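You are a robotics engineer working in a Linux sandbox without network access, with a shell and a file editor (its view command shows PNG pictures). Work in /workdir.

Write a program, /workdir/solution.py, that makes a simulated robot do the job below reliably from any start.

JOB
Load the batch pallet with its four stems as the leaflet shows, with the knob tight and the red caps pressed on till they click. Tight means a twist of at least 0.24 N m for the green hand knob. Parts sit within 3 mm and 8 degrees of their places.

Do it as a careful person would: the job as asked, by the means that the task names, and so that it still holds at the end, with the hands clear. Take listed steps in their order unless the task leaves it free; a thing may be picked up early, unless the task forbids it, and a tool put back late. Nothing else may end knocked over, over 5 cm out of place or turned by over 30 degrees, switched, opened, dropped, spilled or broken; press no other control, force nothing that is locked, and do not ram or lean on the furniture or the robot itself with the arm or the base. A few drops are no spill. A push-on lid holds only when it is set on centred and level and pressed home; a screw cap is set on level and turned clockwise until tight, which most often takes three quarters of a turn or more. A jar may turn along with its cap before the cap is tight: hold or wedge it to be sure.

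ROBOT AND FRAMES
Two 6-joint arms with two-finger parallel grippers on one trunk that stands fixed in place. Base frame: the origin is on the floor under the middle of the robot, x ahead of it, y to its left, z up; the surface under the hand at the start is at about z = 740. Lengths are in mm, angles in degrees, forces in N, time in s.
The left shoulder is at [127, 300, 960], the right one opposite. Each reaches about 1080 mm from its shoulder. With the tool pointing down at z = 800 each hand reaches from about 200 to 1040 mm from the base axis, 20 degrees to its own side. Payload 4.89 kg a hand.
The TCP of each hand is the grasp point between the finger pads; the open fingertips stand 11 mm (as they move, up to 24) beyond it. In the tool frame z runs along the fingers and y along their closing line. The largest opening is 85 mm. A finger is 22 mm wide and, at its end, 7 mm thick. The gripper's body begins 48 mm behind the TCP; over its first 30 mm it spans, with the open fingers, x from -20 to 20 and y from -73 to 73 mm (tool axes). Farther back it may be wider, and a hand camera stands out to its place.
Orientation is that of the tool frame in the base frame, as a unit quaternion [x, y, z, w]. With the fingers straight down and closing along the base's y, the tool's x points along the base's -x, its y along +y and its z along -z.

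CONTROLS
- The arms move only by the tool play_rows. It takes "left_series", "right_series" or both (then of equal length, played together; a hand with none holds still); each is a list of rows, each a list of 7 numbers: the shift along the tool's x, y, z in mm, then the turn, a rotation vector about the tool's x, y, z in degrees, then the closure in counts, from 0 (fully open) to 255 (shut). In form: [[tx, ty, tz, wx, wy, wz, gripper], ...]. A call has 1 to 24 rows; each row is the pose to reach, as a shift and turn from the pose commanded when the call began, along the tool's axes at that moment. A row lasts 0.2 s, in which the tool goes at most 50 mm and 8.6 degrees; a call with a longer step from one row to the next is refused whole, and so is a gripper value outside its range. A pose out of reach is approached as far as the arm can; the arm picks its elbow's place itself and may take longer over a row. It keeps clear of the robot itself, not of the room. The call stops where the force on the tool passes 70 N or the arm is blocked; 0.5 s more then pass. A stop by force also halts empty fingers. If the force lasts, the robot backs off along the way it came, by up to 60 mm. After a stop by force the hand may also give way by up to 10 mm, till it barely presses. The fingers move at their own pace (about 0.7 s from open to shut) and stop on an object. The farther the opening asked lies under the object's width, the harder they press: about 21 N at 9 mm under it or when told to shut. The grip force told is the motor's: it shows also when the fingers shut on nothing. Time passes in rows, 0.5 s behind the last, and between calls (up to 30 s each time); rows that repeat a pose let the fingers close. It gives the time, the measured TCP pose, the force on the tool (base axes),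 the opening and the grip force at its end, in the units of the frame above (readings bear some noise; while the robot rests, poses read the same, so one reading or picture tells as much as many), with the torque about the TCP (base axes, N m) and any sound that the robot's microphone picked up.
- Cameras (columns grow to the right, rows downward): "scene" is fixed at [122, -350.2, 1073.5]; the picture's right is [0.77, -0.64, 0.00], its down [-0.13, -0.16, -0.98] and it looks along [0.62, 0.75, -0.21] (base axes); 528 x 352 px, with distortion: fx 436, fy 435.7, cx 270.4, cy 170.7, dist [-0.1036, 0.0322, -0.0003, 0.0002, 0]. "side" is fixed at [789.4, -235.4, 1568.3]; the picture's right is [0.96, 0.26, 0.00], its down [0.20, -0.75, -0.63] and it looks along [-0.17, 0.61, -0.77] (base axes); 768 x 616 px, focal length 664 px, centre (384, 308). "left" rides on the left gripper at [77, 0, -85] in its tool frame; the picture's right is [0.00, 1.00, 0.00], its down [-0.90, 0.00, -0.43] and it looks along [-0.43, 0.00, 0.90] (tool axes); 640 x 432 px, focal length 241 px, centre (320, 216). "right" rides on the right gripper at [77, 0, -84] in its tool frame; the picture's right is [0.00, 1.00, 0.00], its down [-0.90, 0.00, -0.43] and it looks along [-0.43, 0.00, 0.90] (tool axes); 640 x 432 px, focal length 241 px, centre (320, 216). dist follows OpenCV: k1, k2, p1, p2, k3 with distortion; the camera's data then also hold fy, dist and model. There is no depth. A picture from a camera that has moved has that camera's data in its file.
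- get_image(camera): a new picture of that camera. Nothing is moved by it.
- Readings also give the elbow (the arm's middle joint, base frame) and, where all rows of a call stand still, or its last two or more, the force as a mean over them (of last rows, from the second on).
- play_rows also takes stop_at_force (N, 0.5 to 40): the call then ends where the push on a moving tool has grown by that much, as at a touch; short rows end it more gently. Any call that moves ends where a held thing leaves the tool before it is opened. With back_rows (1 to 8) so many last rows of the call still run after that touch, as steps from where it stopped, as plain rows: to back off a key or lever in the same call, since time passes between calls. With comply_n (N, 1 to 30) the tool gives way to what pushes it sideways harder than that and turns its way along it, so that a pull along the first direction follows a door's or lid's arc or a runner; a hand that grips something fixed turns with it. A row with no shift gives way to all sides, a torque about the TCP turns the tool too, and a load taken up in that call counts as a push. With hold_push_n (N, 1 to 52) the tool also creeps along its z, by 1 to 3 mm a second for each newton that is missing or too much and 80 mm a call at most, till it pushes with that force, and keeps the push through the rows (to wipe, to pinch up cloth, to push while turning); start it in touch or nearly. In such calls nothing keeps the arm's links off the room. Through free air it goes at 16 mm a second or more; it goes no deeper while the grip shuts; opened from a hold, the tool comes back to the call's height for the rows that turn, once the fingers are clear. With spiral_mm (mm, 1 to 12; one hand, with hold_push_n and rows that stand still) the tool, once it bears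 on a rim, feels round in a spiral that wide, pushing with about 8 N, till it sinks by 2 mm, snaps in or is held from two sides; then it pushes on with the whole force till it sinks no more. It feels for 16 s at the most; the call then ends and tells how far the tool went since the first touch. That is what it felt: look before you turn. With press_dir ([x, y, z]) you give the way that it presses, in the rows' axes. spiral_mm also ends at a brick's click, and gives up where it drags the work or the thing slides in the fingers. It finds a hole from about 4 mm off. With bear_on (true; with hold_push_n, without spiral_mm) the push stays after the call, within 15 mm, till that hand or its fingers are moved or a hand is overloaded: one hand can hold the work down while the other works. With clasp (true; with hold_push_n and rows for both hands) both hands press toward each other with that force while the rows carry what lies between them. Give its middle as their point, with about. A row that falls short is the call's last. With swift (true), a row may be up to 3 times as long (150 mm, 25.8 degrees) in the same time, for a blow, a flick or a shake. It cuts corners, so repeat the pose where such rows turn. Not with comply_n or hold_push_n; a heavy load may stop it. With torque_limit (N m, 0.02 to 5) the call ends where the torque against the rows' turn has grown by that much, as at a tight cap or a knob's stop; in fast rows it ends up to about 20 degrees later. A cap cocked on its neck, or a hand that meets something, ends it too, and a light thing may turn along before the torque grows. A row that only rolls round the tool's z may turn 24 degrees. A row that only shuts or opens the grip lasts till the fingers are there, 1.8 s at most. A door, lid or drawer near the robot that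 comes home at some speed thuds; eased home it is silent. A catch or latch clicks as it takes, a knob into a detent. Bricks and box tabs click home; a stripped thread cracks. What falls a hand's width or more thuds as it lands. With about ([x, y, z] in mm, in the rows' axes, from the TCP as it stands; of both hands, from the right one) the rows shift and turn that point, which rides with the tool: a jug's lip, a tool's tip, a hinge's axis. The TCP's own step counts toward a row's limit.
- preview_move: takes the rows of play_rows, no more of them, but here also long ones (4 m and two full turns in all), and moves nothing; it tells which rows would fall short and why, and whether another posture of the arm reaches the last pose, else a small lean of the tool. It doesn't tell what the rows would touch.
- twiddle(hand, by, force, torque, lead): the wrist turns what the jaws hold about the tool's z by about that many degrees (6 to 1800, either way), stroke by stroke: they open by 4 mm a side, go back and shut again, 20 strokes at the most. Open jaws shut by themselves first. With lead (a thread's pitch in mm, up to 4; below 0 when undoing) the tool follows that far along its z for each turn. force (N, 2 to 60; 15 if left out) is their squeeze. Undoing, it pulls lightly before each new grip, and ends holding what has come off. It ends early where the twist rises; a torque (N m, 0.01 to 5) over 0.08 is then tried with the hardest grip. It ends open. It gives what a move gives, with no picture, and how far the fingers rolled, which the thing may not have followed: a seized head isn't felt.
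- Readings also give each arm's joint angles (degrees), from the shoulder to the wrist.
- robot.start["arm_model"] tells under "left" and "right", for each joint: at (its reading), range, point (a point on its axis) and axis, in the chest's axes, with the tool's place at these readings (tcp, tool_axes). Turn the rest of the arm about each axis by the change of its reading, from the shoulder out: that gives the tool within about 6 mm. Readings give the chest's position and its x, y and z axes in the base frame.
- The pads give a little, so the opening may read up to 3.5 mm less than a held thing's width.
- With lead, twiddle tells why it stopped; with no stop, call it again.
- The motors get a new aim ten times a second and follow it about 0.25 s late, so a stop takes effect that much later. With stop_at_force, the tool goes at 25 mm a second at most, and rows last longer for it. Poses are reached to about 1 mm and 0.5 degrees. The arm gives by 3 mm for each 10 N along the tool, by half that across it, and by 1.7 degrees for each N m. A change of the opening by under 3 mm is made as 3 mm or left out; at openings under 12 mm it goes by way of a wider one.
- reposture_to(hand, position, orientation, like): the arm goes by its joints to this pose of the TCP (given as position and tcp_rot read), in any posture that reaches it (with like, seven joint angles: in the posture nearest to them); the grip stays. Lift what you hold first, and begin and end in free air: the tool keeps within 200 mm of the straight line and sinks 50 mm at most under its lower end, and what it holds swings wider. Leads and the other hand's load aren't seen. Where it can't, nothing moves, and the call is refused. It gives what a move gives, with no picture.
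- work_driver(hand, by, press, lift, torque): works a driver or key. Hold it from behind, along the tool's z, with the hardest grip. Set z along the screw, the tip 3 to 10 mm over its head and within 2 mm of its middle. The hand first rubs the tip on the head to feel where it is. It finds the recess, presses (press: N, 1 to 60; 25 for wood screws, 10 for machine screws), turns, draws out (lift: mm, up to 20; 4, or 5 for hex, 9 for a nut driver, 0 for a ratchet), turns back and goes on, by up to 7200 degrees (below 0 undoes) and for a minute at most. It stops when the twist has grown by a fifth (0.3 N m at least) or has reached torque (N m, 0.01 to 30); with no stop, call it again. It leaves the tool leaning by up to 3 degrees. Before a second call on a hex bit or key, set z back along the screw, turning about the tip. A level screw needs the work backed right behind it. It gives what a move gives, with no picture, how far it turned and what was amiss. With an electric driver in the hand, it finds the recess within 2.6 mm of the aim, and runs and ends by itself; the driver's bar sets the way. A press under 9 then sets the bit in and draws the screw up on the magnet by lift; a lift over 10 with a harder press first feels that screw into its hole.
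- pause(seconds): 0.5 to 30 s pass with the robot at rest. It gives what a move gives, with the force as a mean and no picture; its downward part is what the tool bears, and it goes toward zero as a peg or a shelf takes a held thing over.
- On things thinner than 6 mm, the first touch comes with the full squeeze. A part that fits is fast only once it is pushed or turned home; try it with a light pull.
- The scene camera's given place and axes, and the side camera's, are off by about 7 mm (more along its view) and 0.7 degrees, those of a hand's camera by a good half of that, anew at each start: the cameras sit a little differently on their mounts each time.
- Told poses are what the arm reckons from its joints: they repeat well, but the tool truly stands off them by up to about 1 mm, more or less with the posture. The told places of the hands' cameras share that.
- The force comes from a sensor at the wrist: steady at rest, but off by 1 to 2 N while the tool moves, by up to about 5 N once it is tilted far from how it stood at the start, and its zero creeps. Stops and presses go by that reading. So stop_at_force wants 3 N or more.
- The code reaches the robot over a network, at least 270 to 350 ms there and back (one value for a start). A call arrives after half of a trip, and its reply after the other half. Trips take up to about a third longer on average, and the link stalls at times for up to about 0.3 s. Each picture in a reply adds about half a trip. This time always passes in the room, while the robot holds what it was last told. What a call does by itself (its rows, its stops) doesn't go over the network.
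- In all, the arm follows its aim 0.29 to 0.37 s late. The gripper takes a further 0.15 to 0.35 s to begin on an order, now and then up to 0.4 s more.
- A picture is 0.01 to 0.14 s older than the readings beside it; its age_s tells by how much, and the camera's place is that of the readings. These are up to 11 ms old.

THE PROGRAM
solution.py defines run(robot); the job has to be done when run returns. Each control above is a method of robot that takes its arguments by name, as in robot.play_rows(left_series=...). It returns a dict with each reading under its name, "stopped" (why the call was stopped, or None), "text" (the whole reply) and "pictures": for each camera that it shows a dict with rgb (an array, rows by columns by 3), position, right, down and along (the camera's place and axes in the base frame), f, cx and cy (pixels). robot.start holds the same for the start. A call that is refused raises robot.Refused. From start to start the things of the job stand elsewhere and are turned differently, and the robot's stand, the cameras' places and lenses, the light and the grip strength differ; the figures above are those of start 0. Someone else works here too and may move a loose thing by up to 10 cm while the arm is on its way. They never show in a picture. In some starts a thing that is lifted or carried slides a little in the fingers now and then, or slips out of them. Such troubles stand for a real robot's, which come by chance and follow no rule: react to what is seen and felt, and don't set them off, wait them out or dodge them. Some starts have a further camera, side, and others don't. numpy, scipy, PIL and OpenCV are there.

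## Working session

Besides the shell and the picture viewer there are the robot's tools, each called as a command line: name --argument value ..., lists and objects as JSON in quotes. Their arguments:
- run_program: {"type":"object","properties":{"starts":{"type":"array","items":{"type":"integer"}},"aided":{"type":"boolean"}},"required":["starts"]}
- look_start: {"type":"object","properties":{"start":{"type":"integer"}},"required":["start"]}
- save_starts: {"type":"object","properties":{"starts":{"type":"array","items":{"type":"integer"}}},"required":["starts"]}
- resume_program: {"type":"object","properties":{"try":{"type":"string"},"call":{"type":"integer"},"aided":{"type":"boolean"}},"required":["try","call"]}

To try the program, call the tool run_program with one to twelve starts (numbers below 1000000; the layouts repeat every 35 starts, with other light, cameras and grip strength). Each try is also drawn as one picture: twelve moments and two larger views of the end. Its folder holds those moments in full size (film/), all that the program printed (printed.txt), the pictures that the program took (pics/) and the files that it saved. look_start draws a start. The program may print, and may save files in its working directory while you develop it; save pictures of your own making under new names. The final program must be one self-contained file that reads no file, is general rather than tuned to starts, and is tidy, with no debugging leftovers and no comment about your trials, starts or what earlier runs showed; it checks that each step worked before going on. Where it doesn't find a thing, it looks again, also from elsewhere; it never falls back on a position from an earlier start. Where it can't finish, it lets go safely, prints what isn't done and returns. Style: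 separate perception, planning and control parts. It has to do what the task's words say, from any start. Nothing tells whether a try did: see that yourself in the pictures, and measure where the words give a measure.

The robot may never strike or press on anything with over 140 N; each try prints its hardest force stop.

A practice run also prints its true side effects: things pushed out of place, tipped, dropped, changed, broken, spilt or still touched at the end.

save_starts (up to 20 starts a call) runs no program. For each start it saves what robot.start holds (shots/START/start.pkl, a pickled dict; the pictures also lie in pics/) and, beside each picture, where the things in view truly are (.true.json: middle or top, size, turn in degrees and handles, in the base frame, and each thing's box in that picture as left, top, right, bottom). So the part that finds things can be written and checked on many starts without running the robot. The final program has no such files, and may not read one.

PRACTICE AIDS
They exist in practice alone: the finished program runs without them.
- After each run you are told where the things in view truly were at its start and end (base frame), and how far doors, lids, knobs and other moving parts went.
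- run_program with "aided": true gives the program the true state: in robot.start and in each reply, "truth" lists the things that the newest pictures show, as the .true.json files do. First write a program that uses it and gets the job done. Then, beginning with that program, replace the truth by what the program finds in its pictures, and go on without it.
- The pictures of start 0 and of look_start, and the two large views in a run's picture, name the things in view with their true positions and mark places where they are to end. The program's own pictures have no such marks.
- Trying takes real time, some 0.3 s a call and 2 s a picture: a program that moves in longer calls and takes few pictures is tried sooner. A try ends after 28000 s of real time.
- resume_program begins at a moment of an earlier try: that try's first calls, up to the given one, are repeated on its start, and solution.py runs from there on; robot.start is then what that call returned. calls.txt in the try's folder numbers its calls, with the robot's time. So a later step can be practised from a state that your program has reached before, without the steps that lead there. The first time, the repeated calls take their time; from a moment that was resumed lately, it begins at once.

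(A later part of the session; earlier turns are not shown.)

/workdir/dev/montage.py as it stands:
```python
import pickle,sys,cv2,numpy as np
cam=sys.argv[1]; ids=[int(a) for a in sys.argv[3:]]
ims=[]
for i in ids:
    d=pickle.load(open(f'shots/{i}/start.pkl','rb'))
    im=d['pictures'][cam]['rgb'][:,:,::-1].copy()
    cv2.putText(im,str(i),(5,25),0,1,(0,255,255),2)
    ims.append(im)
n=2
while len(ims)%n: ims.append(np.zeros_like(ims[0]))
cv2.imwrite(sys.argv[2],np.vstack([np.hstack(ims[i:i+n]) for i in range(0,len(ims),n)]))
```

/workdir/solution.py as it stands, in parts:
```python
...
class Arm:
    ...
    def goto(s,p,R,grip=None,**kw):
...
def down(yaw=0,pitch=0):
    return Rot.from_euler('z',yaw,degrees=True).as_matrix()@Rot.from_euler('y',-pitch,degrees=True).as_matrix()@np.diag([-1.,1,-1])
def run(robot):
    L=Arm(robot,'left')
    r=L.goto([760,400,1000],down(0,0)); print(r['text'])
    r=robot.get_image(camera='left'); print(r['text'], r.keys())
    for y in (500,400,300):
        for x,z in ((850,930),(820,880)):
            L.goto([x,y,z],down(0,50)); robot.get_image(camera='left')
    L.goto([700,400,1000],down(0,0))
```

```bash
cd /workdir; python3 - <<'E'
s=open('solution.py').read()
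i=s.index('def run')
s=s[:i]+'''def run(robot):
    L=Arm(robot,'left')
    r=L.goto([760,400,1000],down(0,0)); print(r['text'])
    r=robot.get_image(camera='left'); print(r['text'], r.keys())
    L.goto([880,400,1040],down(0,50)); robot.get_image(camera='left')
    for x,z in ((1015,1015),(975,945),(930,875)):
        for y in ((555,450,350,250) if z!=945 else (250,350,450,555)):
            L.goto([x,y,z],down(0,50)); robot.get_image(camera='left')
    L.goto([800,400,1000],down(0,0))
'''
open('solution.py','w').write(s)
E
```

```text
(no output)
```

run_program --starts '[0]' --aided true

```text
start 0: the program ran to its end; ended at 37 s after 29 calls; force stops 0; side effects: none; picture: runs/003_start0/film.png
truly, at the start (base frame, mm): round batch pallet middle [765.0, 433.0, 780.0], turned -21.0 degrees; blue stem nest middle [510.0, 389.0, 751.0], turned -147.0 degrees; blasted stem middle [669.0, 37.0, 780.0], turned 41.0 degrees; blue stem nest middle [691.0, 643.0, 751.0], turned 128.0 degrees; blasted stem middle [687.0, 187.0, 780.0], turned 54.0 degrees; blue stem nest middle [572.0, 659.0, 751.0], turned 91.0 degrees; blasted stem middle [901.0, 78.0, 780.0], turned -55.0 degrees; blue stem nest middle [789.0, 761.0, 751.0], turned -170.0 degrees; blasted stem middle [612.0, 10.0, 780.0], turned -103.0 degrees; black clamp disc middle [812.0, 628.0, 750.0], turned -101.0 degrees; thick brass washer middle [598.0, 463.0, 744.0], turned -37.0 degrees; yellow batch peg middle [605.0, 247.0, 758.0], turned 11.0 degrees; red masking cap middle [585.0, 292.0, 748.0], turned 102.0 degrees; red masking cap middle [523.0, 463.0, 748.0], turned 35.0 degrees; red masking cap middle [885.0, 273.0, 748.0], turned 66.0 degrees; red masking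 cap middle [911.0, 123.0, 748.0], turned -18.0 degrees
truly, at the end (base frame, mm): round batch pallet middle [765.0, 433.0, 780.0], turned -21.0 degrees; blue stem nest middle [510.0, 389.0, 751.0], turned -147.0 degrees; blasted stem middle [669.0, 37.0, 780.0], turned 41.0 degrees; blue stem nest middle [691.0, 643.0, 751.0], turned 128.0 degrees; blasted stem middle [687.0, 187.0, 780.0], turned 54.0 degrees; blue stem nest middle [572.0, 659.0, 751.0], turned 91.0 degrees; blasted stem middle [901.0, 78.0, 780.0], turned -55.0 degrees; blue stem nest middle [789.0, 761.0, 751.0], turned -170.0 degrees; blasted stem middle [612.0, 10.0, 780.0], turned -103.0 degrees; black clamp disc middle [812.0, 628.0, 750.0], turned -101.0 degrees; thick brass washer middle [598.0, 463.0, 744.0], turned -37.0 degrees; yellow batch peg middle [605.0, 247.0, 758.0], turned 11.0 degrees; red masking cap middle [585.0, 292.0, 748.0], turned 102.0 degrees; red masking cap middle [523.0, 463.0, 748.0], turned 35.0 degrees; red masking cap middle [885.0, 273.0, 748.0], turned 66.0 degrees; red masking cap middle [911.0, 123.0, 748.0], turned -18.0 degrees
goto [ 760  400 1000] -> [ 759.8  399.3 1000. ] None [] 2.1
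clock: 2.1
left_position: [759.8, 399.3, 1000.0]
left_tcp_rot: [0.0, 1.0, 0.001, -0.002]
left_ft_force: [-0.5, 0.3, 0.0]
left_ft_torque: [-0.05, -0.05, 0.0]
left_finger_gap: 85.0
left_gripper_force: 0.0
left_joint angles: [-9.3, 29.0, 0.0, 74.2, 103.0, 90.1, -9.4]
left_elbow: [264.8, 446.0, 1331.8]
right_position: [560.1, -22.8, 1022.9]
right_tcp_rot: [0.0, 1.0, -0.001, 0.001]
right_ft_force: [-0.2, -0.2, -0.3]
right_ft_torque: [0.01, -0.03, 0.01]
right_finger_gap: 85.0
right_gripper_force: 0.1
right_joint angles: [26.4, 19.9, 0.0, 84.1, 104.0, 90.2, 26.4]
right_elbow: [186.0, -349.8, 1360.1]
left joints allow a turn about the tool's z of: [160.0, -180.0]
chest position: [-0.2, -0.1, 959.9]
chest axes: [[1.0, -0.0002, 0.0], [0.0002, 1.0, 0.0001], [0.0, -0.0001, 1.0]]
taken dict_keys(['stopped', 'text', 'taken', 'truth', 'pictures'])
goto [ 880  400 1040] -> [ 880.2  400.4 1040.6] None [] 5.1
goto [1015  555 1015] -> [1014.6  555.5 1014.9] None [] 7.7
goto [1015  450 1015] -> [1015.   449.4 1014.9] None [] 9.9
goto [1015  350 1015] -> [1014.7  349.3 1015.6] None [] 12.0
goto [1015  250 1015] -> [1014.7  250.4 1015. ] None [] 14.2
goto [975 250 945] -> [975.2 250.5 946.2] None [] 16.2
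goto [975 350 945] -> [974.7 350.  944.6] None [] 18.4
goto [975 450 945] -> [975.1 449.6 944.5] None [] 21.5
goto [975 555 945] -> [975.3 554.2 945.9] None [] 23.7
goto [930 555 875] -> [930.5 555.8 874.7] None [] 25.8
goto [930 450 875] -> [929.4 451.1 875. ] None [] 28.9
goto [930 350 875] -> [930.5 350.3 875.5] None [] 31.1
goto [930 250 875] -> [930.1 250.6 874.1] None [] 33.2
goto [ 800  400 1000] -> [ 800.6  397.9 1001.2] None [] 37.1
```

```bash
cd /workdir; ls runs/003_start0 runs/003_start0/pics; cat runs/003_start0/calls.txt | head; python3 - <<'E'
import cv2,glob,numpy as np
fs=sorted(glob.glob('runs/003_start0/pics/*left.png'))
print(fs)
E
```

```text
runs/003_start0:
calls.txt
film
film.png
pics
printed.txt
solution.py

runs/003_start0/pics:
000_left.json
000_left.png
000_right.json
000_right.png
000_scene.json
000_scene.png
000_side.json
000_side.png
002_left.json
002_left.png
005_left.json
005_left.png
007_left.json
007_left.png
009_left.json
009_left.png
012_left.json
012_left.png
014_left.json
014_left.png
017_left.json
017_left.png
019_left.json
019_left.png
022_left.json
022_left.png
024_left.json
024_left.png
026_left.json
026_left.png
029_left.json
029_left.png
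031_left.json
031_left.png
033_left.json
033_left.png
1 2.1 s play_rows
2 2.5 s get_image
3 5.1 s play_rows
4 5.5 s get_image
5 7.7 s play_rows
6 8.1 s get_image
7 9.9 s play_rows
8 10.2 s get_image
9 12.0 s play_rows
10 12.4 s get_image
['runs/003_start0/pics/000_left.png', 'runs/003_start0/pics/002_left.png', 'runs/003_start0/pics/005_left.png', 'runs/003_start0/pics/007_left.png', 'runs/003_start0/pics/009_left.png', 'runs/003_start0/pics/012_left.png', 'runs/003_start0/pics/014_left.png', 'runs/003_start0/pics/017_left.png', 'runs/003_start0/pics/019_left.png', 'runs/003_start0/pics/022_left.png', 'runs/003_start0/pics/024_left.png', 'runs/003_start0/pics/026_left.png', 'runs/003_start0/pics/029_left.png', 'runs/003_start0/pics/031_left.png', 'runs/003_start0/pics/033_left.png']
```

View /workdir/runs/003_start0/film.png

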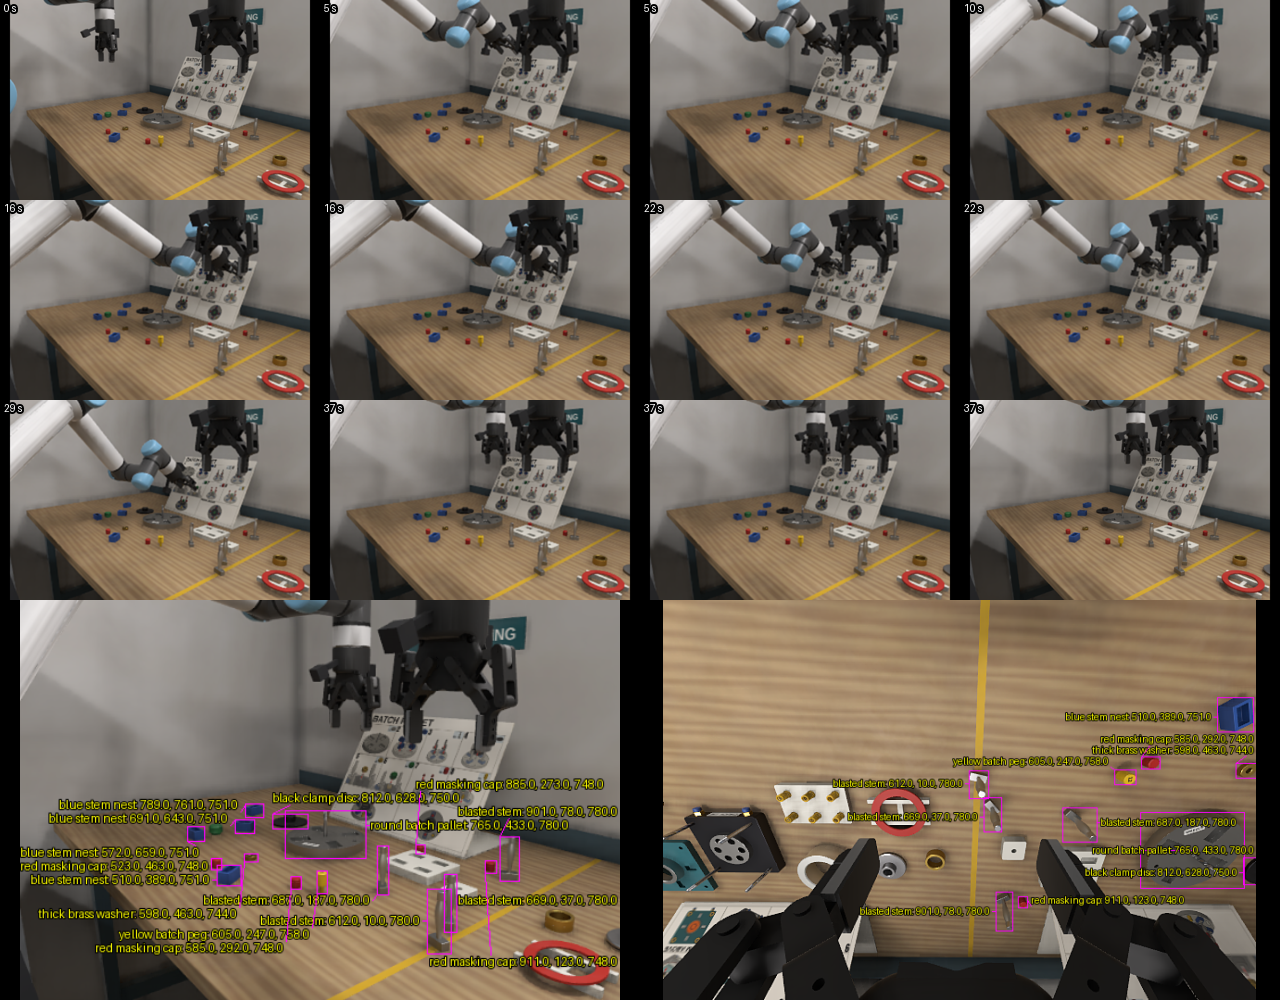

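```bash
cd /workdir; python3 - <<'E'
import cv2,glob,numpy as np
fs=sorted(glob.glob('runs/003_start0/pics/*left.png'))
ims=[cv2.imread(f)[::-1,::-1] for f in fs]
def crop(i): return cv2.resize(ims[i][100:432,130:510],None,fx=2,fy=2,interpolation=cv2.INTER_CUBIC)
cv2.imwrite('dev/l1.png',np.vstack([np.hstack([crop(3),crop(4)]),np.hstack([crop(5),crop(6)])]))
cv2.imwrite('dev/l2.png',np.vstack([np.hstack([crop(10),crop(9)]),np.hstack([crop(8),crop(7)])]))
cv2.imwrite('dev/l3.png',np.vstack([np.hstack([crop(11),crop(12)]),np.hstack([crop(13),crop(14)])]))
E
```

```text
(no output)
```

View /workdir/dev/l1.png

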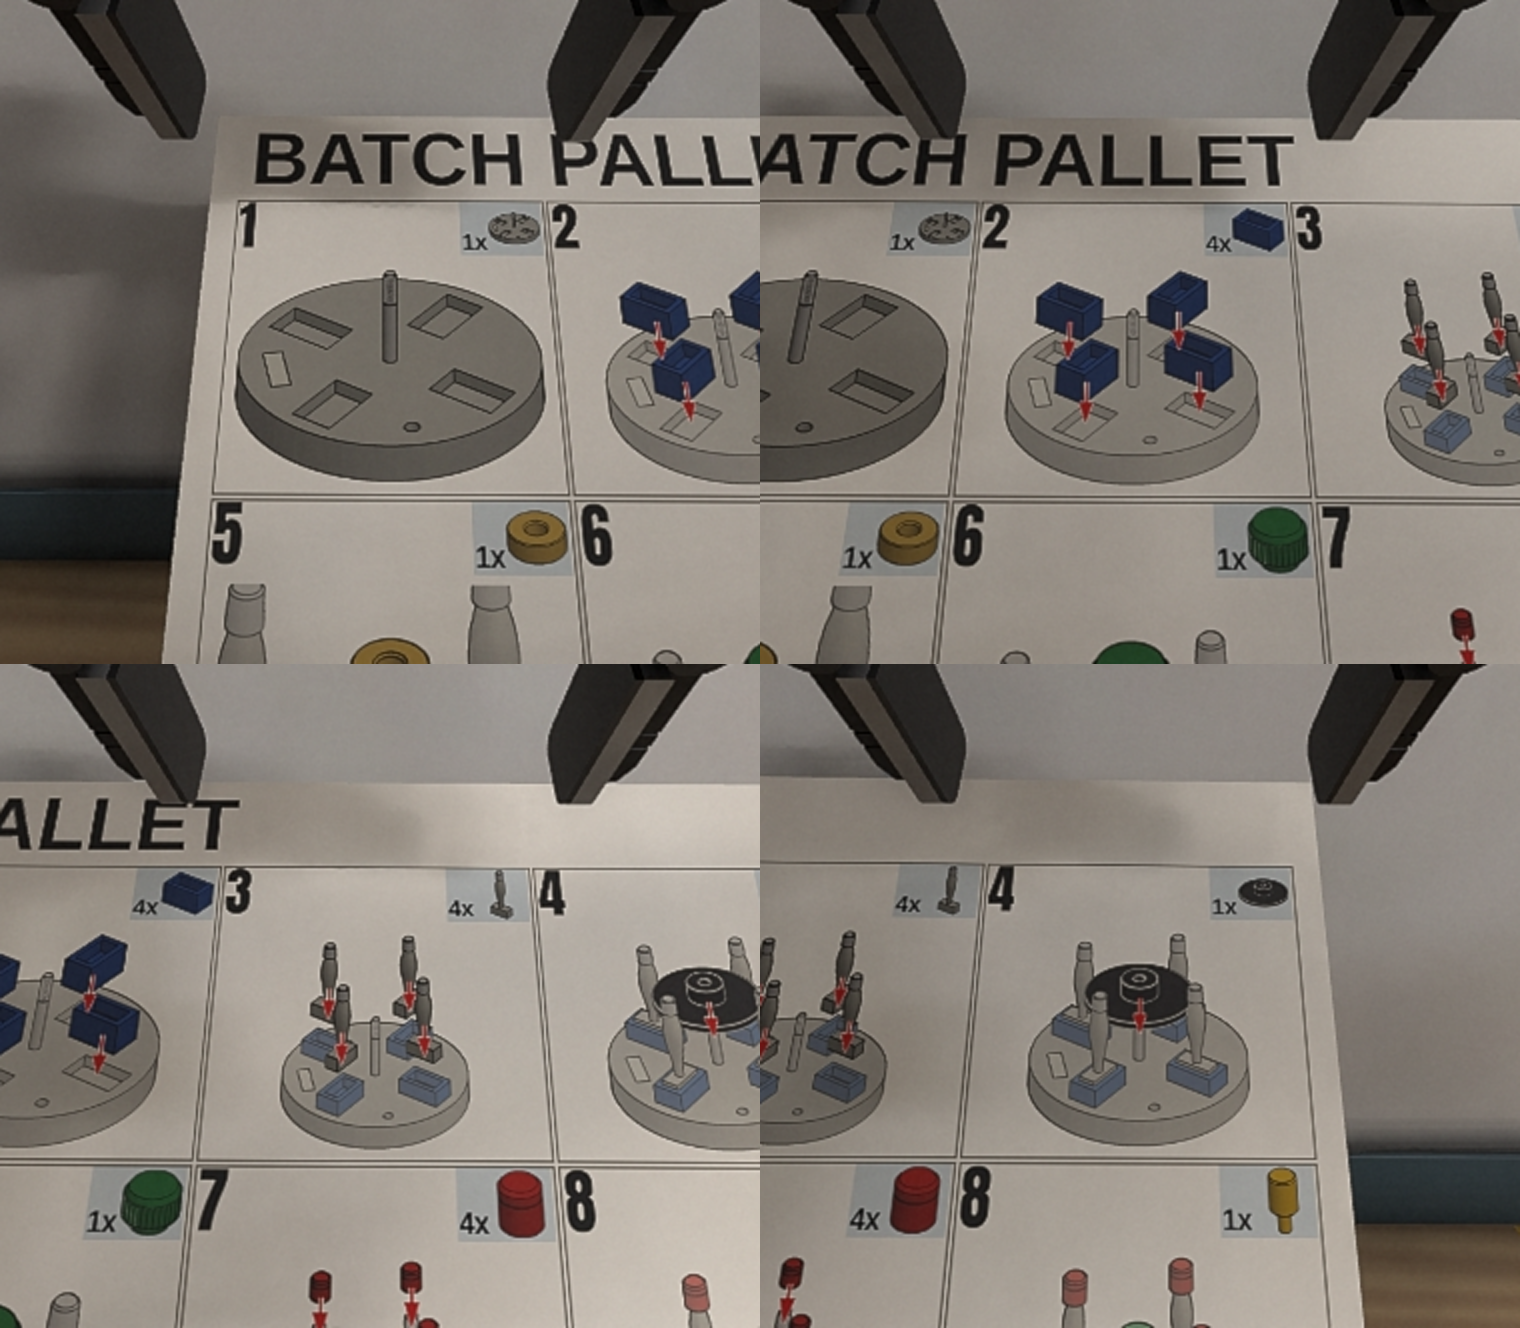

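View /workdir/dev/l2.png

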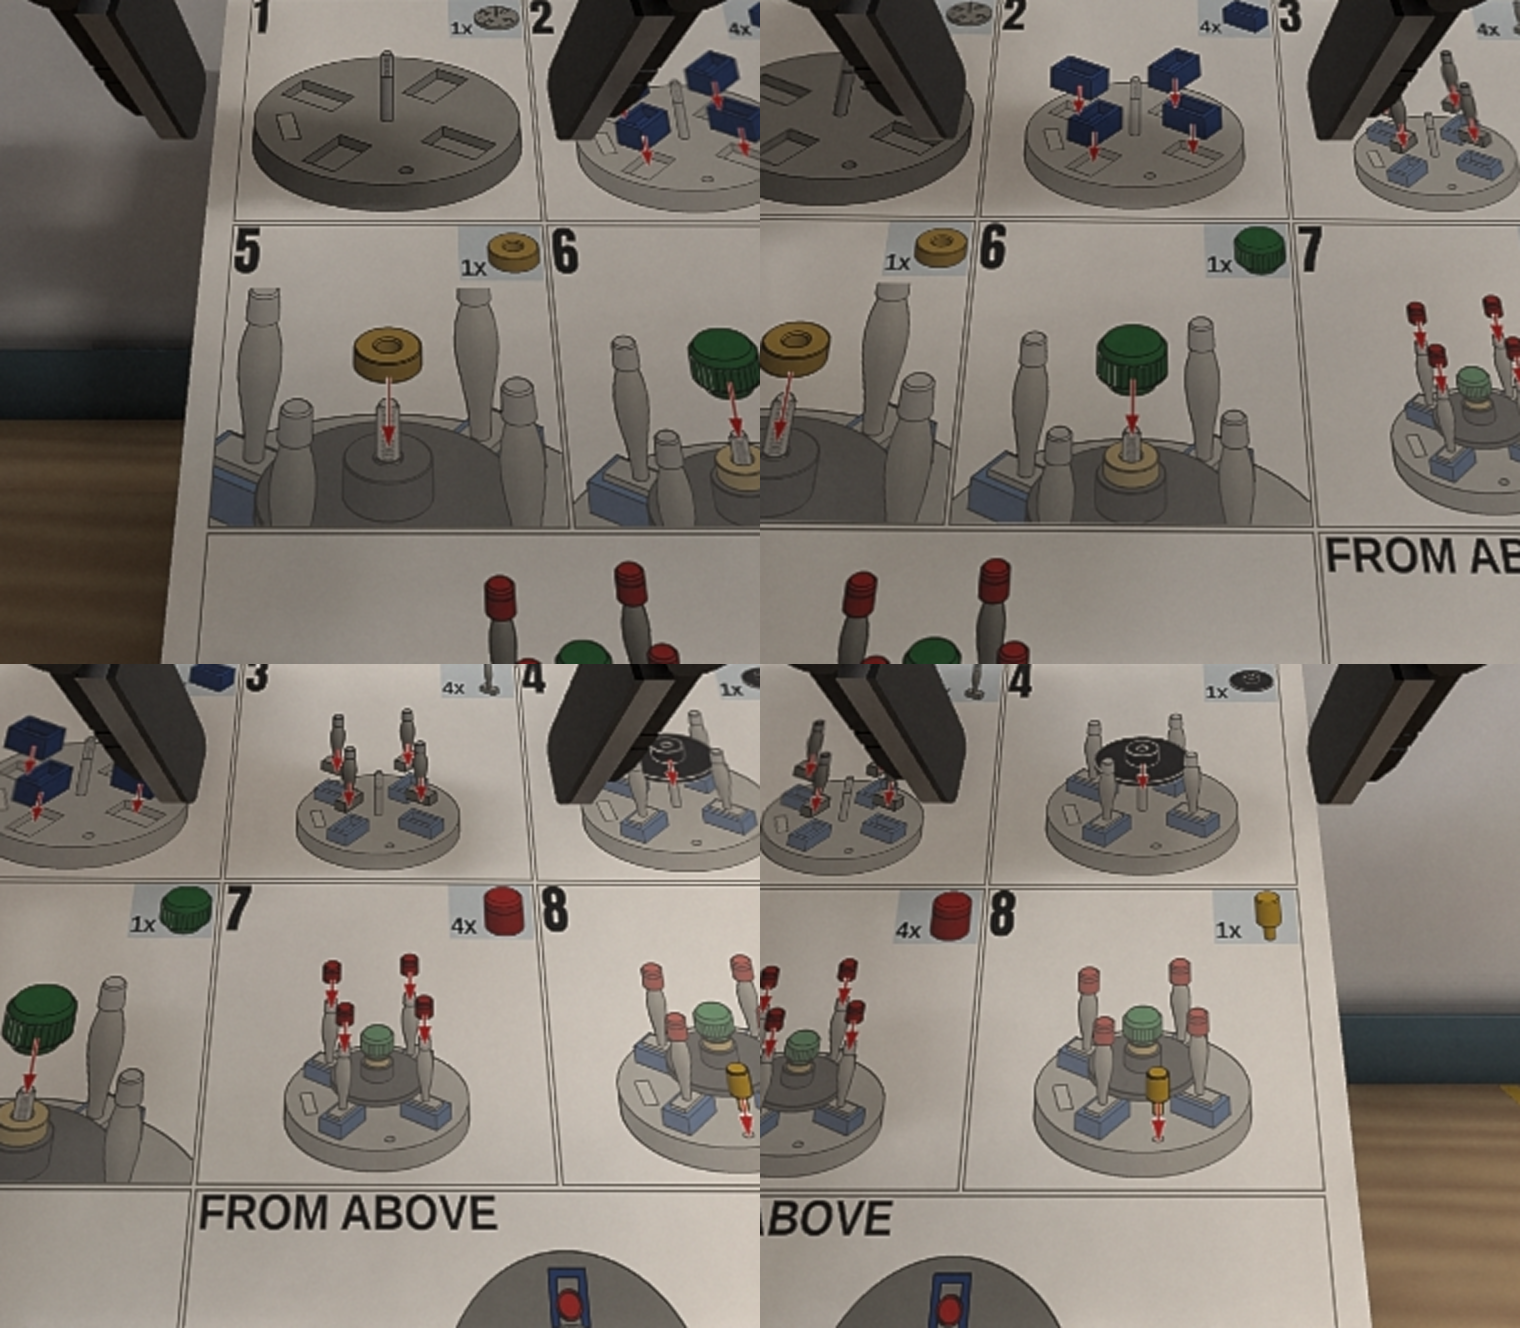

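View /workdir/dev/l3.png

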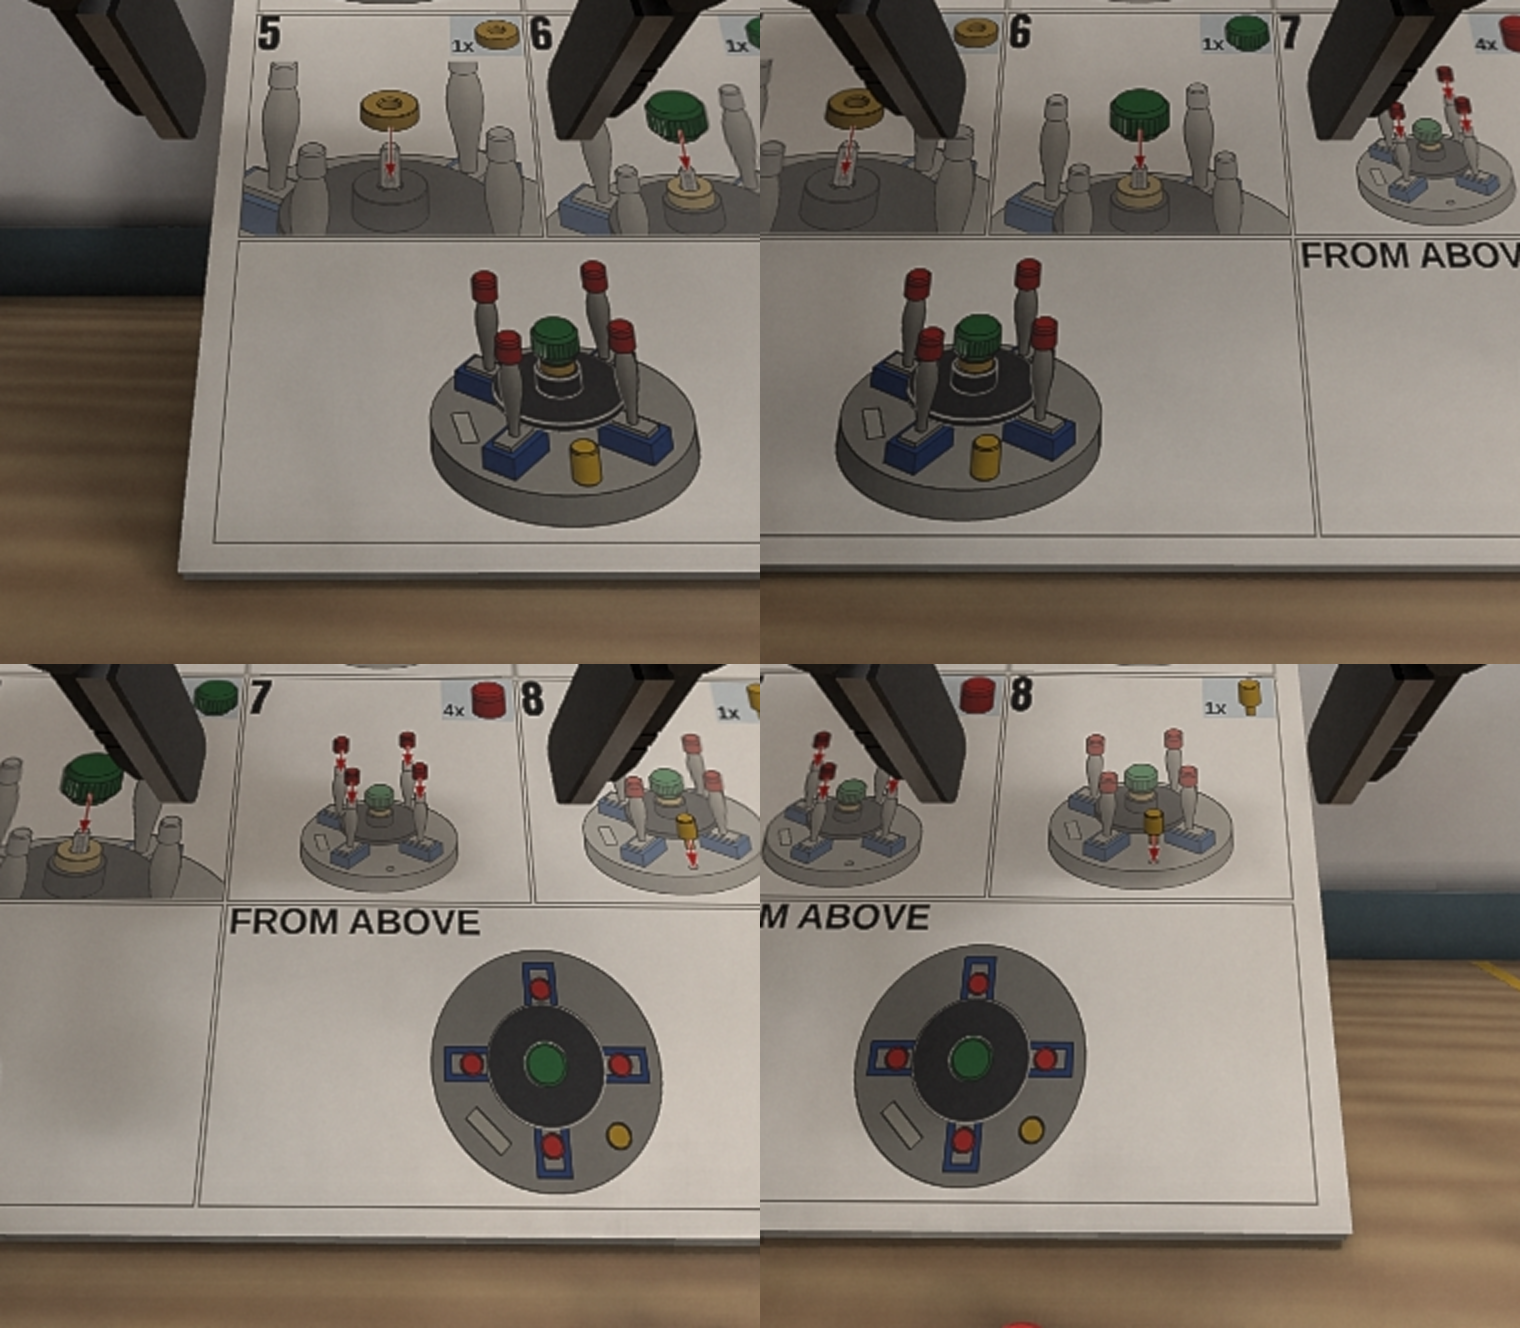

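```bash
cd /workdir; python3 - <<'E'
import pickle,json,glob,collections
S=collections.Counter()
for i in range(35):
    T={}
    for f in glob.glob(f'/workdir/shots/{i}/pics/*.true.json'):
        j=json.load(open(f))
        for t in j['things']:
            T[(t['name'],tuple(t['centre']))]=t
        if set(j)!={'time_s','things'}: print(j.keys())
    for t in T.values():
        S[(t['name'],tuple(t['size']),t['tilt'],tuple(t['foot_top_z']),tuple(t.keys()))]+=1
        if t['tilt']!=0 or t['foot_top_z'][0]!=740: print(i,t)
for k in sorted(S): print(k[:4],len(k[4]),S[k])
E
python3 dev/montage.py side dev/m1.png 34 16 14 13 22 32
```

```text
16 {'name': 'yellow batch peg', 'centre': [852.0, 111.0, 749.0], 'size': [18.0, 18.0, 36.0], 'yaw': 128.0, 'tilt': 90, 'foot_top_z': [739.0, 759.0]}
34 {'name': 'blasted stem', 'centre': [633.0, 106.0, 751.0], 'size': [30.0, 15.0, 80.0], 'yaw': -132.0, 'tilt': 98, 'foot_top_z': [730.0, 771.0], 'box': [66, 271, 112, 304]}
('black clamp disc', (88.0, 88.0, 20.0), 0, (740.0, 760.0)) 6 1
('black clamp disc', (88.0, 88.0, 20.0), 0, (740.0, 760.0)) 7 34
('blasted stem', (30.0, 15.0, 80.0), 0, (740.0, 820.0)) 6 15
('blasted stem', (30.0, 15.0, 80.0), 0, (740.0, 820.0)) 7 124
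('blasted stem', (30.0, 15.0, 80.0), 98, (730.0, 771.0)) 7 1
('blue stem nest', (40.0, 24.0, 22.0), 0, (740.0, 762.0)) 6 6
('blue stem nest', (40.0, 24.0, 22.0), 0, (740.0, 762.0)) 7 134
('red masking cap', (17.0, 17.0, 17.0), 0, (740.0, 757.0)) 6 21
('red masking cap', (17.0, 17.0, 17.0), 0, (740.0, 757.0)) 7 119
('round batch pallet', (169.0, 169.0, 79.0), 0, (740.0, 819.0)) 7 35
('thick brass washer', (24.0, 24.0, 8.0), 0, (740.0, 748.0)) 6 9
('thick brass washer', (24.0, 24.0, 8.0), 0, (740.0, 748.0)) 7 26
('yellow batch peg', (18.0, 18.0, 36.0), 0, (740.0, 776.0)) 6 5
('yellow batch peg', (18.0, 18.0, 36.0), 0, (740.0, 776.0)) 7 29
('yellow batch peg', (18.0, 18.0, 36.0), 90, (739.0, 759.0)) 6 1
```

View /workdir/dev/m1.png

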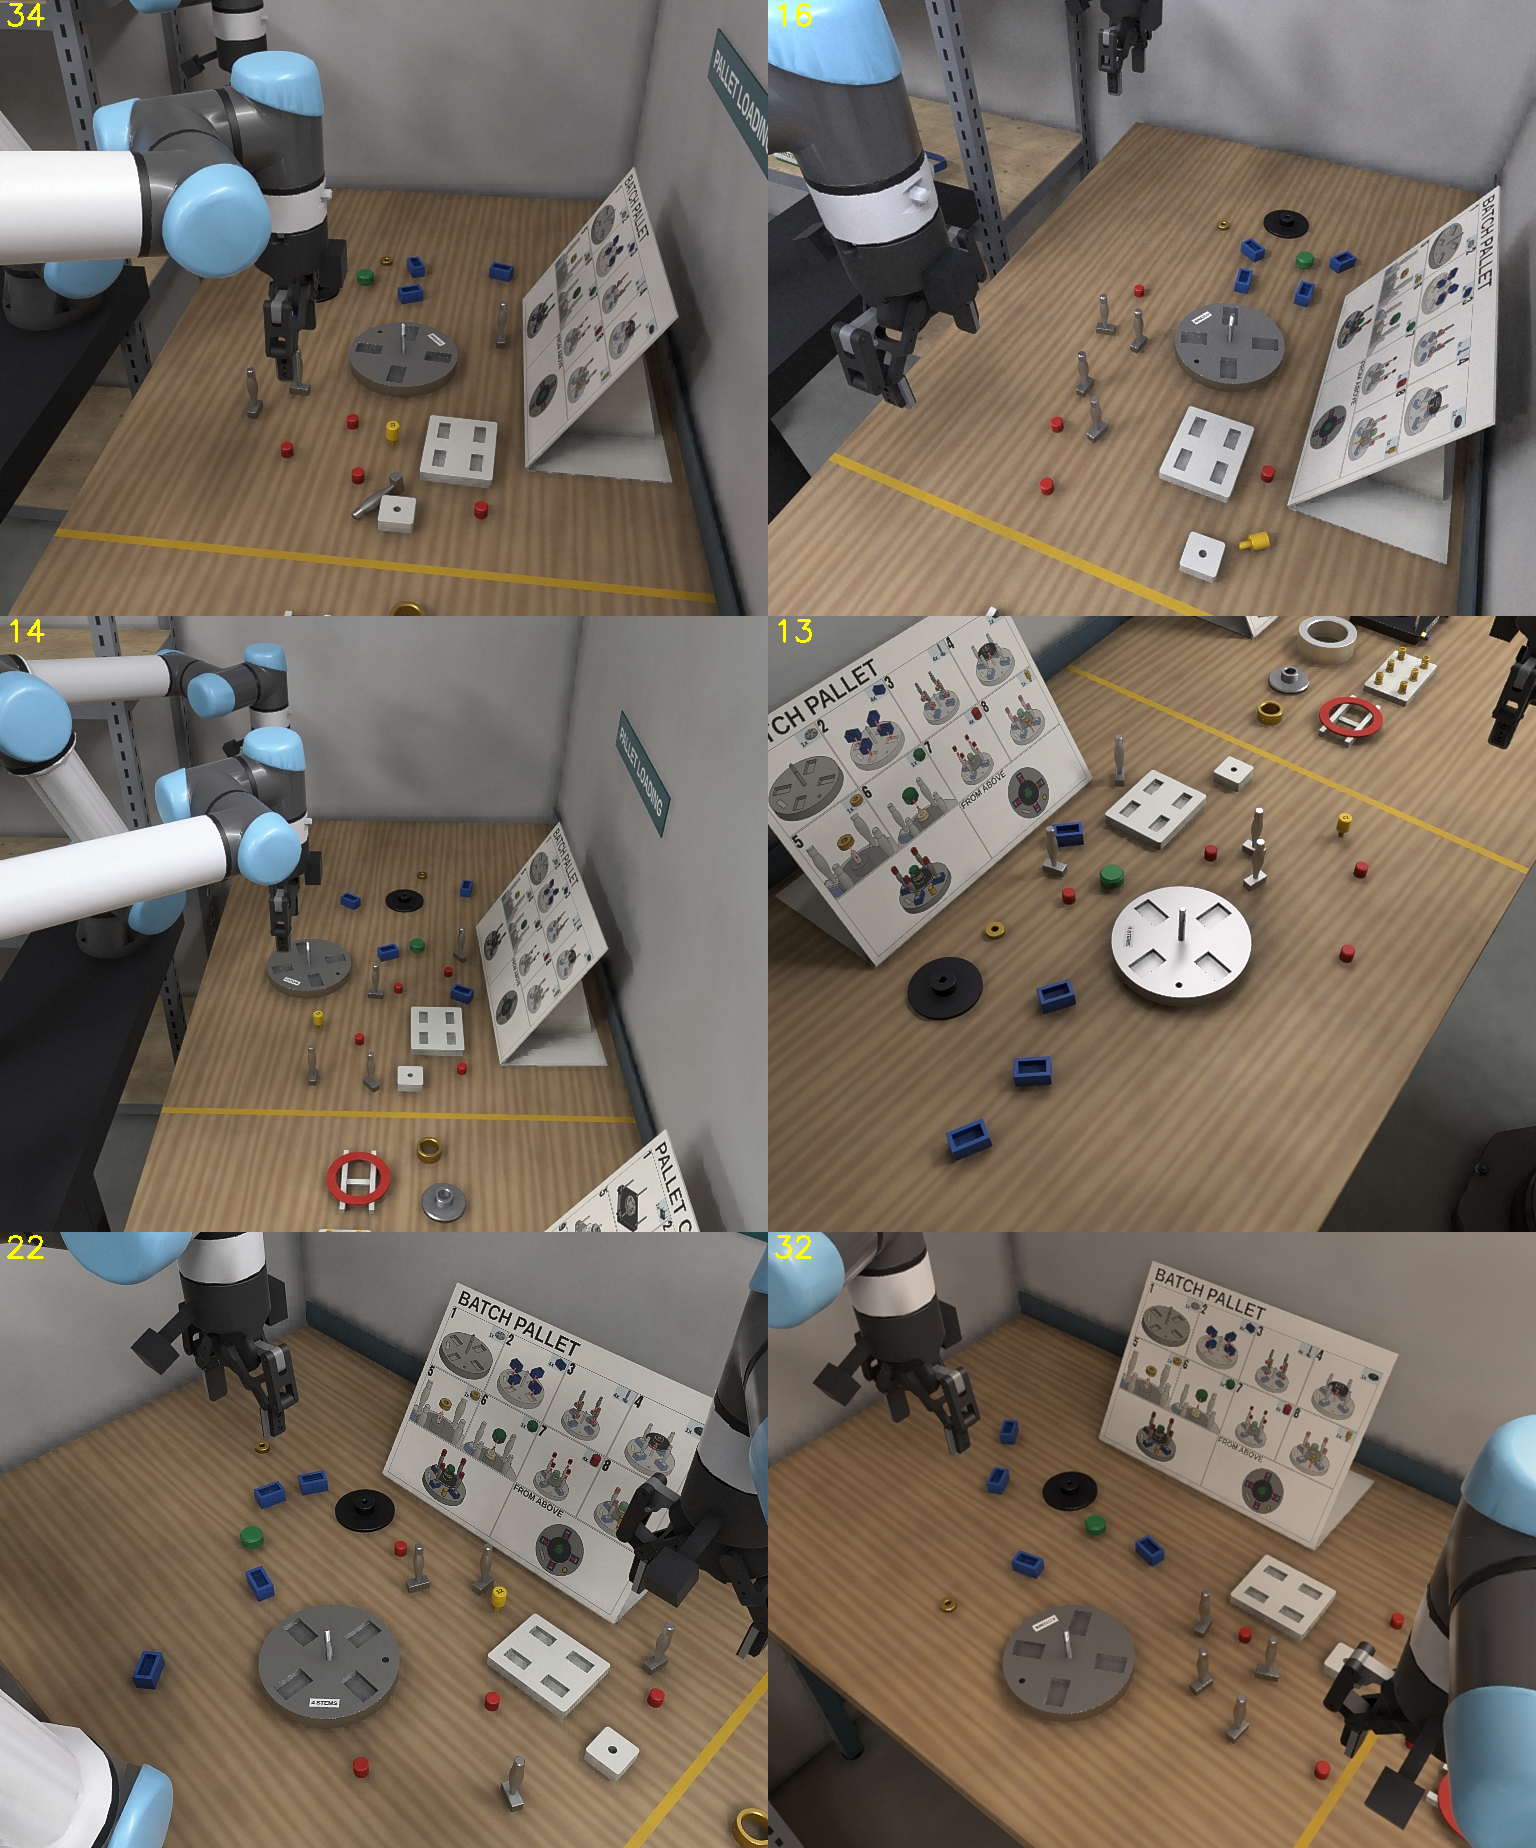

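```bash
cd /workdir; python3 - <<'E'
s=open('solution.py').read()
i=s.index('def run')
s=s[:i]+'''def run(robot):
    L=Arm(robot,'left'); Rr=Arm(robot,'right')
    Rr.goto([450,-450,1100],down(0))
    shots=[]
    def snap(tag):
        r=robot.get_image(camera='left'); shots.append(dict(tag=tag,pic=r['pictures']['left'],read={k:v for k,v in L.last.items() if k!='truth'},truth=r.get('truth')))
    def view(tag,c,yaw,pitch,dist,ang=15):
        R=down(yaw,pitch)
        a=np.radians(ang)
        p=np.array(c)-R@(np.array([77,0,-85])+dist*np.array([-np.sin(a),0,np.cos(a)]))
        L.goto(p,R); snap(tag)
    for yaw in (0,60,120,60,0,-60,-120,-60):
        view('pallet',[765,433,760],yaw,0,200,20)
    view('pallet',[765,433,760],0,35,170,20)
    L.goto([700,433,950],down(0))
    for tag,c in (('disc',[812,628,750]),('nest',[691,643,751]),('knob',[623,660,750]),('washer',[598,463,744]),('cap',[523,463,748]),('peg',[605,247,758]),('stem',[687,187,780]),('holder',[759,84,750]),('tray',[809,202,750])):
        L.goto([*c[:2],900],down(0))
        big=tag in('stem','tray','disc')
        for yaw in (0,70,-70):
            view(tag,c,yaw,0,170 if tag in ('stem','holder','tray','peg') else 135,25)
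        L.goto([*c[:2],900],down(0))
        if tag!='tray': view(tag,c,0,25,130 if not big else 150,30)
        L.goto([*c[:2],900],down(0))
    pickle.dump(shots,open('shots.pkl','wb'))
'''
open('solution.py','w').write(s)
E
```

```text
(no output)
```

run_program --starts '[0]' --aided true

```text
start 0: the program ran to its end; ended at 206 s after 117 calls; force stops 0; side effects: none; picture: runs/004_start0/film.png
truly, at the start (base frame, mm): round batch pallet middle [765.0, 433.0, 780.0], turned -21.0 degrees; blue stem nest middle [510.0, 389.0, 751.0], turned -147.0 degrees; blasted stem middle [669.0, 37.0, 780.0], turned 41.0 degrees; blue stem nest middle [691.0, 643.0, 751.0], turned 128.0 degrees; blasted stem middle [687.0, 187.0, 780.0], turned 54.0 degrees; blue stem nest middle [572.0, 659.0, 751.0], turned 91.0 degrees; blasted stem middle [901.0, 78.0, 780.0], turned -55.0 degrees; blue stem nest middle [789.0, 761.0, 751.0], turned -170.0 degrees; blasted stem middle [612.0, 10.0, 780.0], turned -103.0 degrees; black clamp disc middle [812.0, 628.0, 750.0], turned -101.0 degrees; thick brass washer middle [598.0, 463.0, 744.0], turned -37.0 degrees; yellow batch peg middle [605.0, 247.0, 758.0], turned 11.0 degrees; red masking cap middle [585.0, 292.0, 748.0], turned 102.0 degrees; red masking cap middle [523.0, 463.0, 748.0], turned 35.0 degrees; red masking cap middle [885.0, 273.0, 748.0], turned 66.0 degrees; red masking cap middle [911.0, 123.0, 748.0], turned -18.0 degrees
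truly, at the end (base frame, mm): round batch pallet middle [765.0, 433.0, 780.0], turned -21.0 degrees; blue stem nest middle [510.0, 389.0, 751.0], turned -147.0 degrees; blasted stem middle [669.0, 37.0, 780.0], turned 41.0 degrees; blue stem nest middle [691.0, 643.0, 751.0], turned 128.0 degrees; blasted stem middle [687.0, 187.0, 780.0], turned 54.0 degrees; blue stem nest middle [572.0, 659.0, 751.0], turned 91.0 degrees; blasted stem middle [901.0, 78.0, 780.0], turned -55.0 degrees; blue stem nest middle [789.0, 761.0, 751.0], turned -170.0 degrees; blasted stem middle [612.0, 10.0, 780.0], turned -103.0 degrees; black clamp disc middle [812.0, 628.0, 750.0], turned -101.0 degrees; thick brass washer middle [598.0, 463.0, 744.0], turned -37.0 degrees; yellow batch peg middle [605.0, 247.0, 758.0], turned 11.0 degrees; red masking cap middle [585.0, 292.0, 748.0], turned 102.0 degrees; red masking cap middle [523.0, 463.0, 748.0], turned 35.0 degrees; red masking cap middle [885.0, 273.0, 748.0], turned 66.0 degrees; red masking cap middle [911.0, 123.0, 748.0], turned -18.0 degrees
d one [] 89.8
goto [623 660 900] -> [622.7 660.1 899.9] None [] 91.8
goto [598 463 900] -> [597.3 462.9 899.9] None [] 93.8
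goto [617.9 463.  781.4] -> [618.5 462.9 781.6] None [] 95.5
goto [604.8 481.7 781.4] -> [605.5 481.9 781.7] None [] 98.8
goto [604.8 444.3 781.4] -> [604.6 444.5 780.7] None [] 104.0
goto [598 463 900] -> [597.4 462.6 900. ] None [] 107.4
goto [597.2 463.  774.1] -> [596.8 463.2 774.6] None [] 109.2
goto [598 463 900] -> [597.7 462.6 899.7] None [] 111.7
goto [523 463 900] -> [523.5 463.7 900. ] None [] 113.1
goto [542.9 463.  785.4] -> [542.3 462.3 785.5] None [] 114.7
goto [529.8 481.7 785.4] -> [530.3 482.4 785.1] None [] 118.1
goto [529.8 444.3 785.4] -> [529.9 443.9 785.4] None [] 123.3
goto [523 463 900] -> [522.6 463.1 899.7] None [] 126.7
goto [522.2 463.  778.1] -> [521.3 462.5 778.1] None [] 128.5
goto [523 463 900] -> [522.6 464.  900.9] None [] 131.0
goto [605 247 900] -> [605.6 246.2 899.2] None [] 133.2
goto [610.2 247.  827.1] -> [610.3 247.9 826.9] None [] 134.6
goto [606.8 251.8 827.1] -> [606.5 251.2 827.6] None [] 138.0
goto [606.8 242.2 827.1] -> [606.6 242.  827.1] None [] 143.2
goto [605 247 900] -> [605.9 247.3 899.6] None [] 146.5
goto [604.2 247.  788.1] -> [603.9 246.9 788.4] None [] 148.4
goto [605 247 900] -> [603.8 247.2 899.2] None [] 150.7
goto [687 187 900] -> [687.4 187.  900.7] None [] 152.3
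goto [692.2 187.  849.1] -> [692.3 187.4 849.2] None [] 153.8
goto [688.8 191.8 849.1] -> [688.8 191.  848.8] None [] 157.1
goto [688.8 182.2 849.1] -> [688.3 182.5 849.1] None [] 162.3
goto [687 187 900] -> [687.4 187.2 899.9] None [] 165.7
goto [669.8 187.  821.5] -> [669.9 186.8 821.1] None [] 167.5
goto [687 187 900] -> [686.7 187.4 901.1] None [] 169.9
goto [759  84 900] -> [758.9  83.9 899.1] None [] 171.5
goto [764.2  84.  819.1] -> [765.   84.1 818.8] None [] 173.0
goto [760.8  88.8 819.1] -> [760.6  89.1 819.2] None [] 176.3
goto [760.8  79.2 819.1] -> [760.8  78.8 818.9] None [] 181.5
goto [759  84 900] -> [759.2  84.3 900.1] None [] 184.9
goto [758.2  84.  780.1] -> [757.6  84.  780.7] None [] 186.7
goto [759  84 900] -> [759.5  84.1 899.4] None [] 189.1
goto [809 202 900] -> [807.3 202.  900.1] None [] 190.7
goto [814.2 202.  819.1] -> [814.8 202.6 819.7] None [] 192.3
goto [810.8 206.8 819.1] -> [810.9 206.4 818.6] None [] 195.6
goto [810.8 197.2 819.1] -> [811.6 197.6 818.9] None [] 200.8
goto [809 202 900] -> [808.3 202.3 900.3] None [] 204.2
goto [809 202 900] -> [809.1 201.9 900.4] None [] 205.4
```

```bash
cd /workdir; ls runs runs/*/ | head -40
```

```text
runs:
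003_start0
004_start0

runs/003_start0/:
calls.txt
film
film.png
pics
printed.txt
solution.py

runs/004_start0/:
calls.txt
film
film.png
pics
printed.txt
shots.pkl
solution.py
```

```bash
cd /workdir; cat > dev/util.py <<'E'
import numpy as np, cv2, pickle
def proj(p,X):
    d=np.asarray(X,float)-p['position']
    z=d@p['along']
    return np.stack([p['cx']+p['f']*(d@p['right'])/z,p['cy']+p['f']*(d@p['down'])/z],-1)
def grid(ims,n):
    h=max(i.shape[0] for i in ims); w=max(i.shape[1] for i in ims)
    ims=[np.pad(i,((0,h-i.shape[0]),(0,w-i.shape[1]),(0,0))) for i in ims]
    while len(ims)%n: ims.append(np.zeros_like(ims[0]))
    return np.vstack([np.hstack(ims[i:i+n]) for i in range(0,len(ims),n)])
def crop(img,c,half,size):
    s=size/(2*half)
    M=np.array([[s,0,size/2-s*c[0]],[0,s,size/2-s*c[1]]])
    return cv2.warpAffine(img,M,(size,size),flags=cv2.INTER_CUBIC)
def save(f,rgb): cv2.imwrite(f,np.ascontiguousarray(rgb[:,:,::-1]))
E
python3 - <<'E'
import sys; sys.path.insert(0,'dev')
from util import *
S=pickle.load(open('runs/004_start0/shots.pkl','rb'))
C=dict((('disc',[812,628,750]),('nest',[691,643,751]),('knob',[623,660,750]),('washer',[598,463,744]),('cap',[523,463,748]),('peg',[605,247,758]),('stem',[687,187,780]),('holder',[759,84,750]),('tray',[809,202,750])))
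save('dev/a.png',grid([S[i]['pic']['rgb'] for i in (0,2,5,8)],2))
H=dict(disc=95,nest=50,knob=40,washer=35,cap=30,peg=40,stem=75,holder=50,tray=110)
ims=[crop(s['pic']['rgb'],proj(s['pic'],C[s['tag']]),H[s['tag']],300) for s in S[9:]]
save('dev/b.png',grid(ims[:16],4)); save('dev/c.png',grid(ims[16:],4))
print(S[-1]['truth'][0] if S[-1]['truth'] else None, S[0]['pic'].keys())
E
```

```text
{'name': 'round batch pallet', 'centre': [765.0, 433.0, 780.0], 'size': [169.0, 169.0, 79.0], 'yaw': -21.0, 'tilt': 0, 'foot_top_z': [740.0, 819.0]} dict_keys(['position', 'right', 'down', 'along', 'f', 'cx', 'cy', 'age_s', 'rgb'])
```

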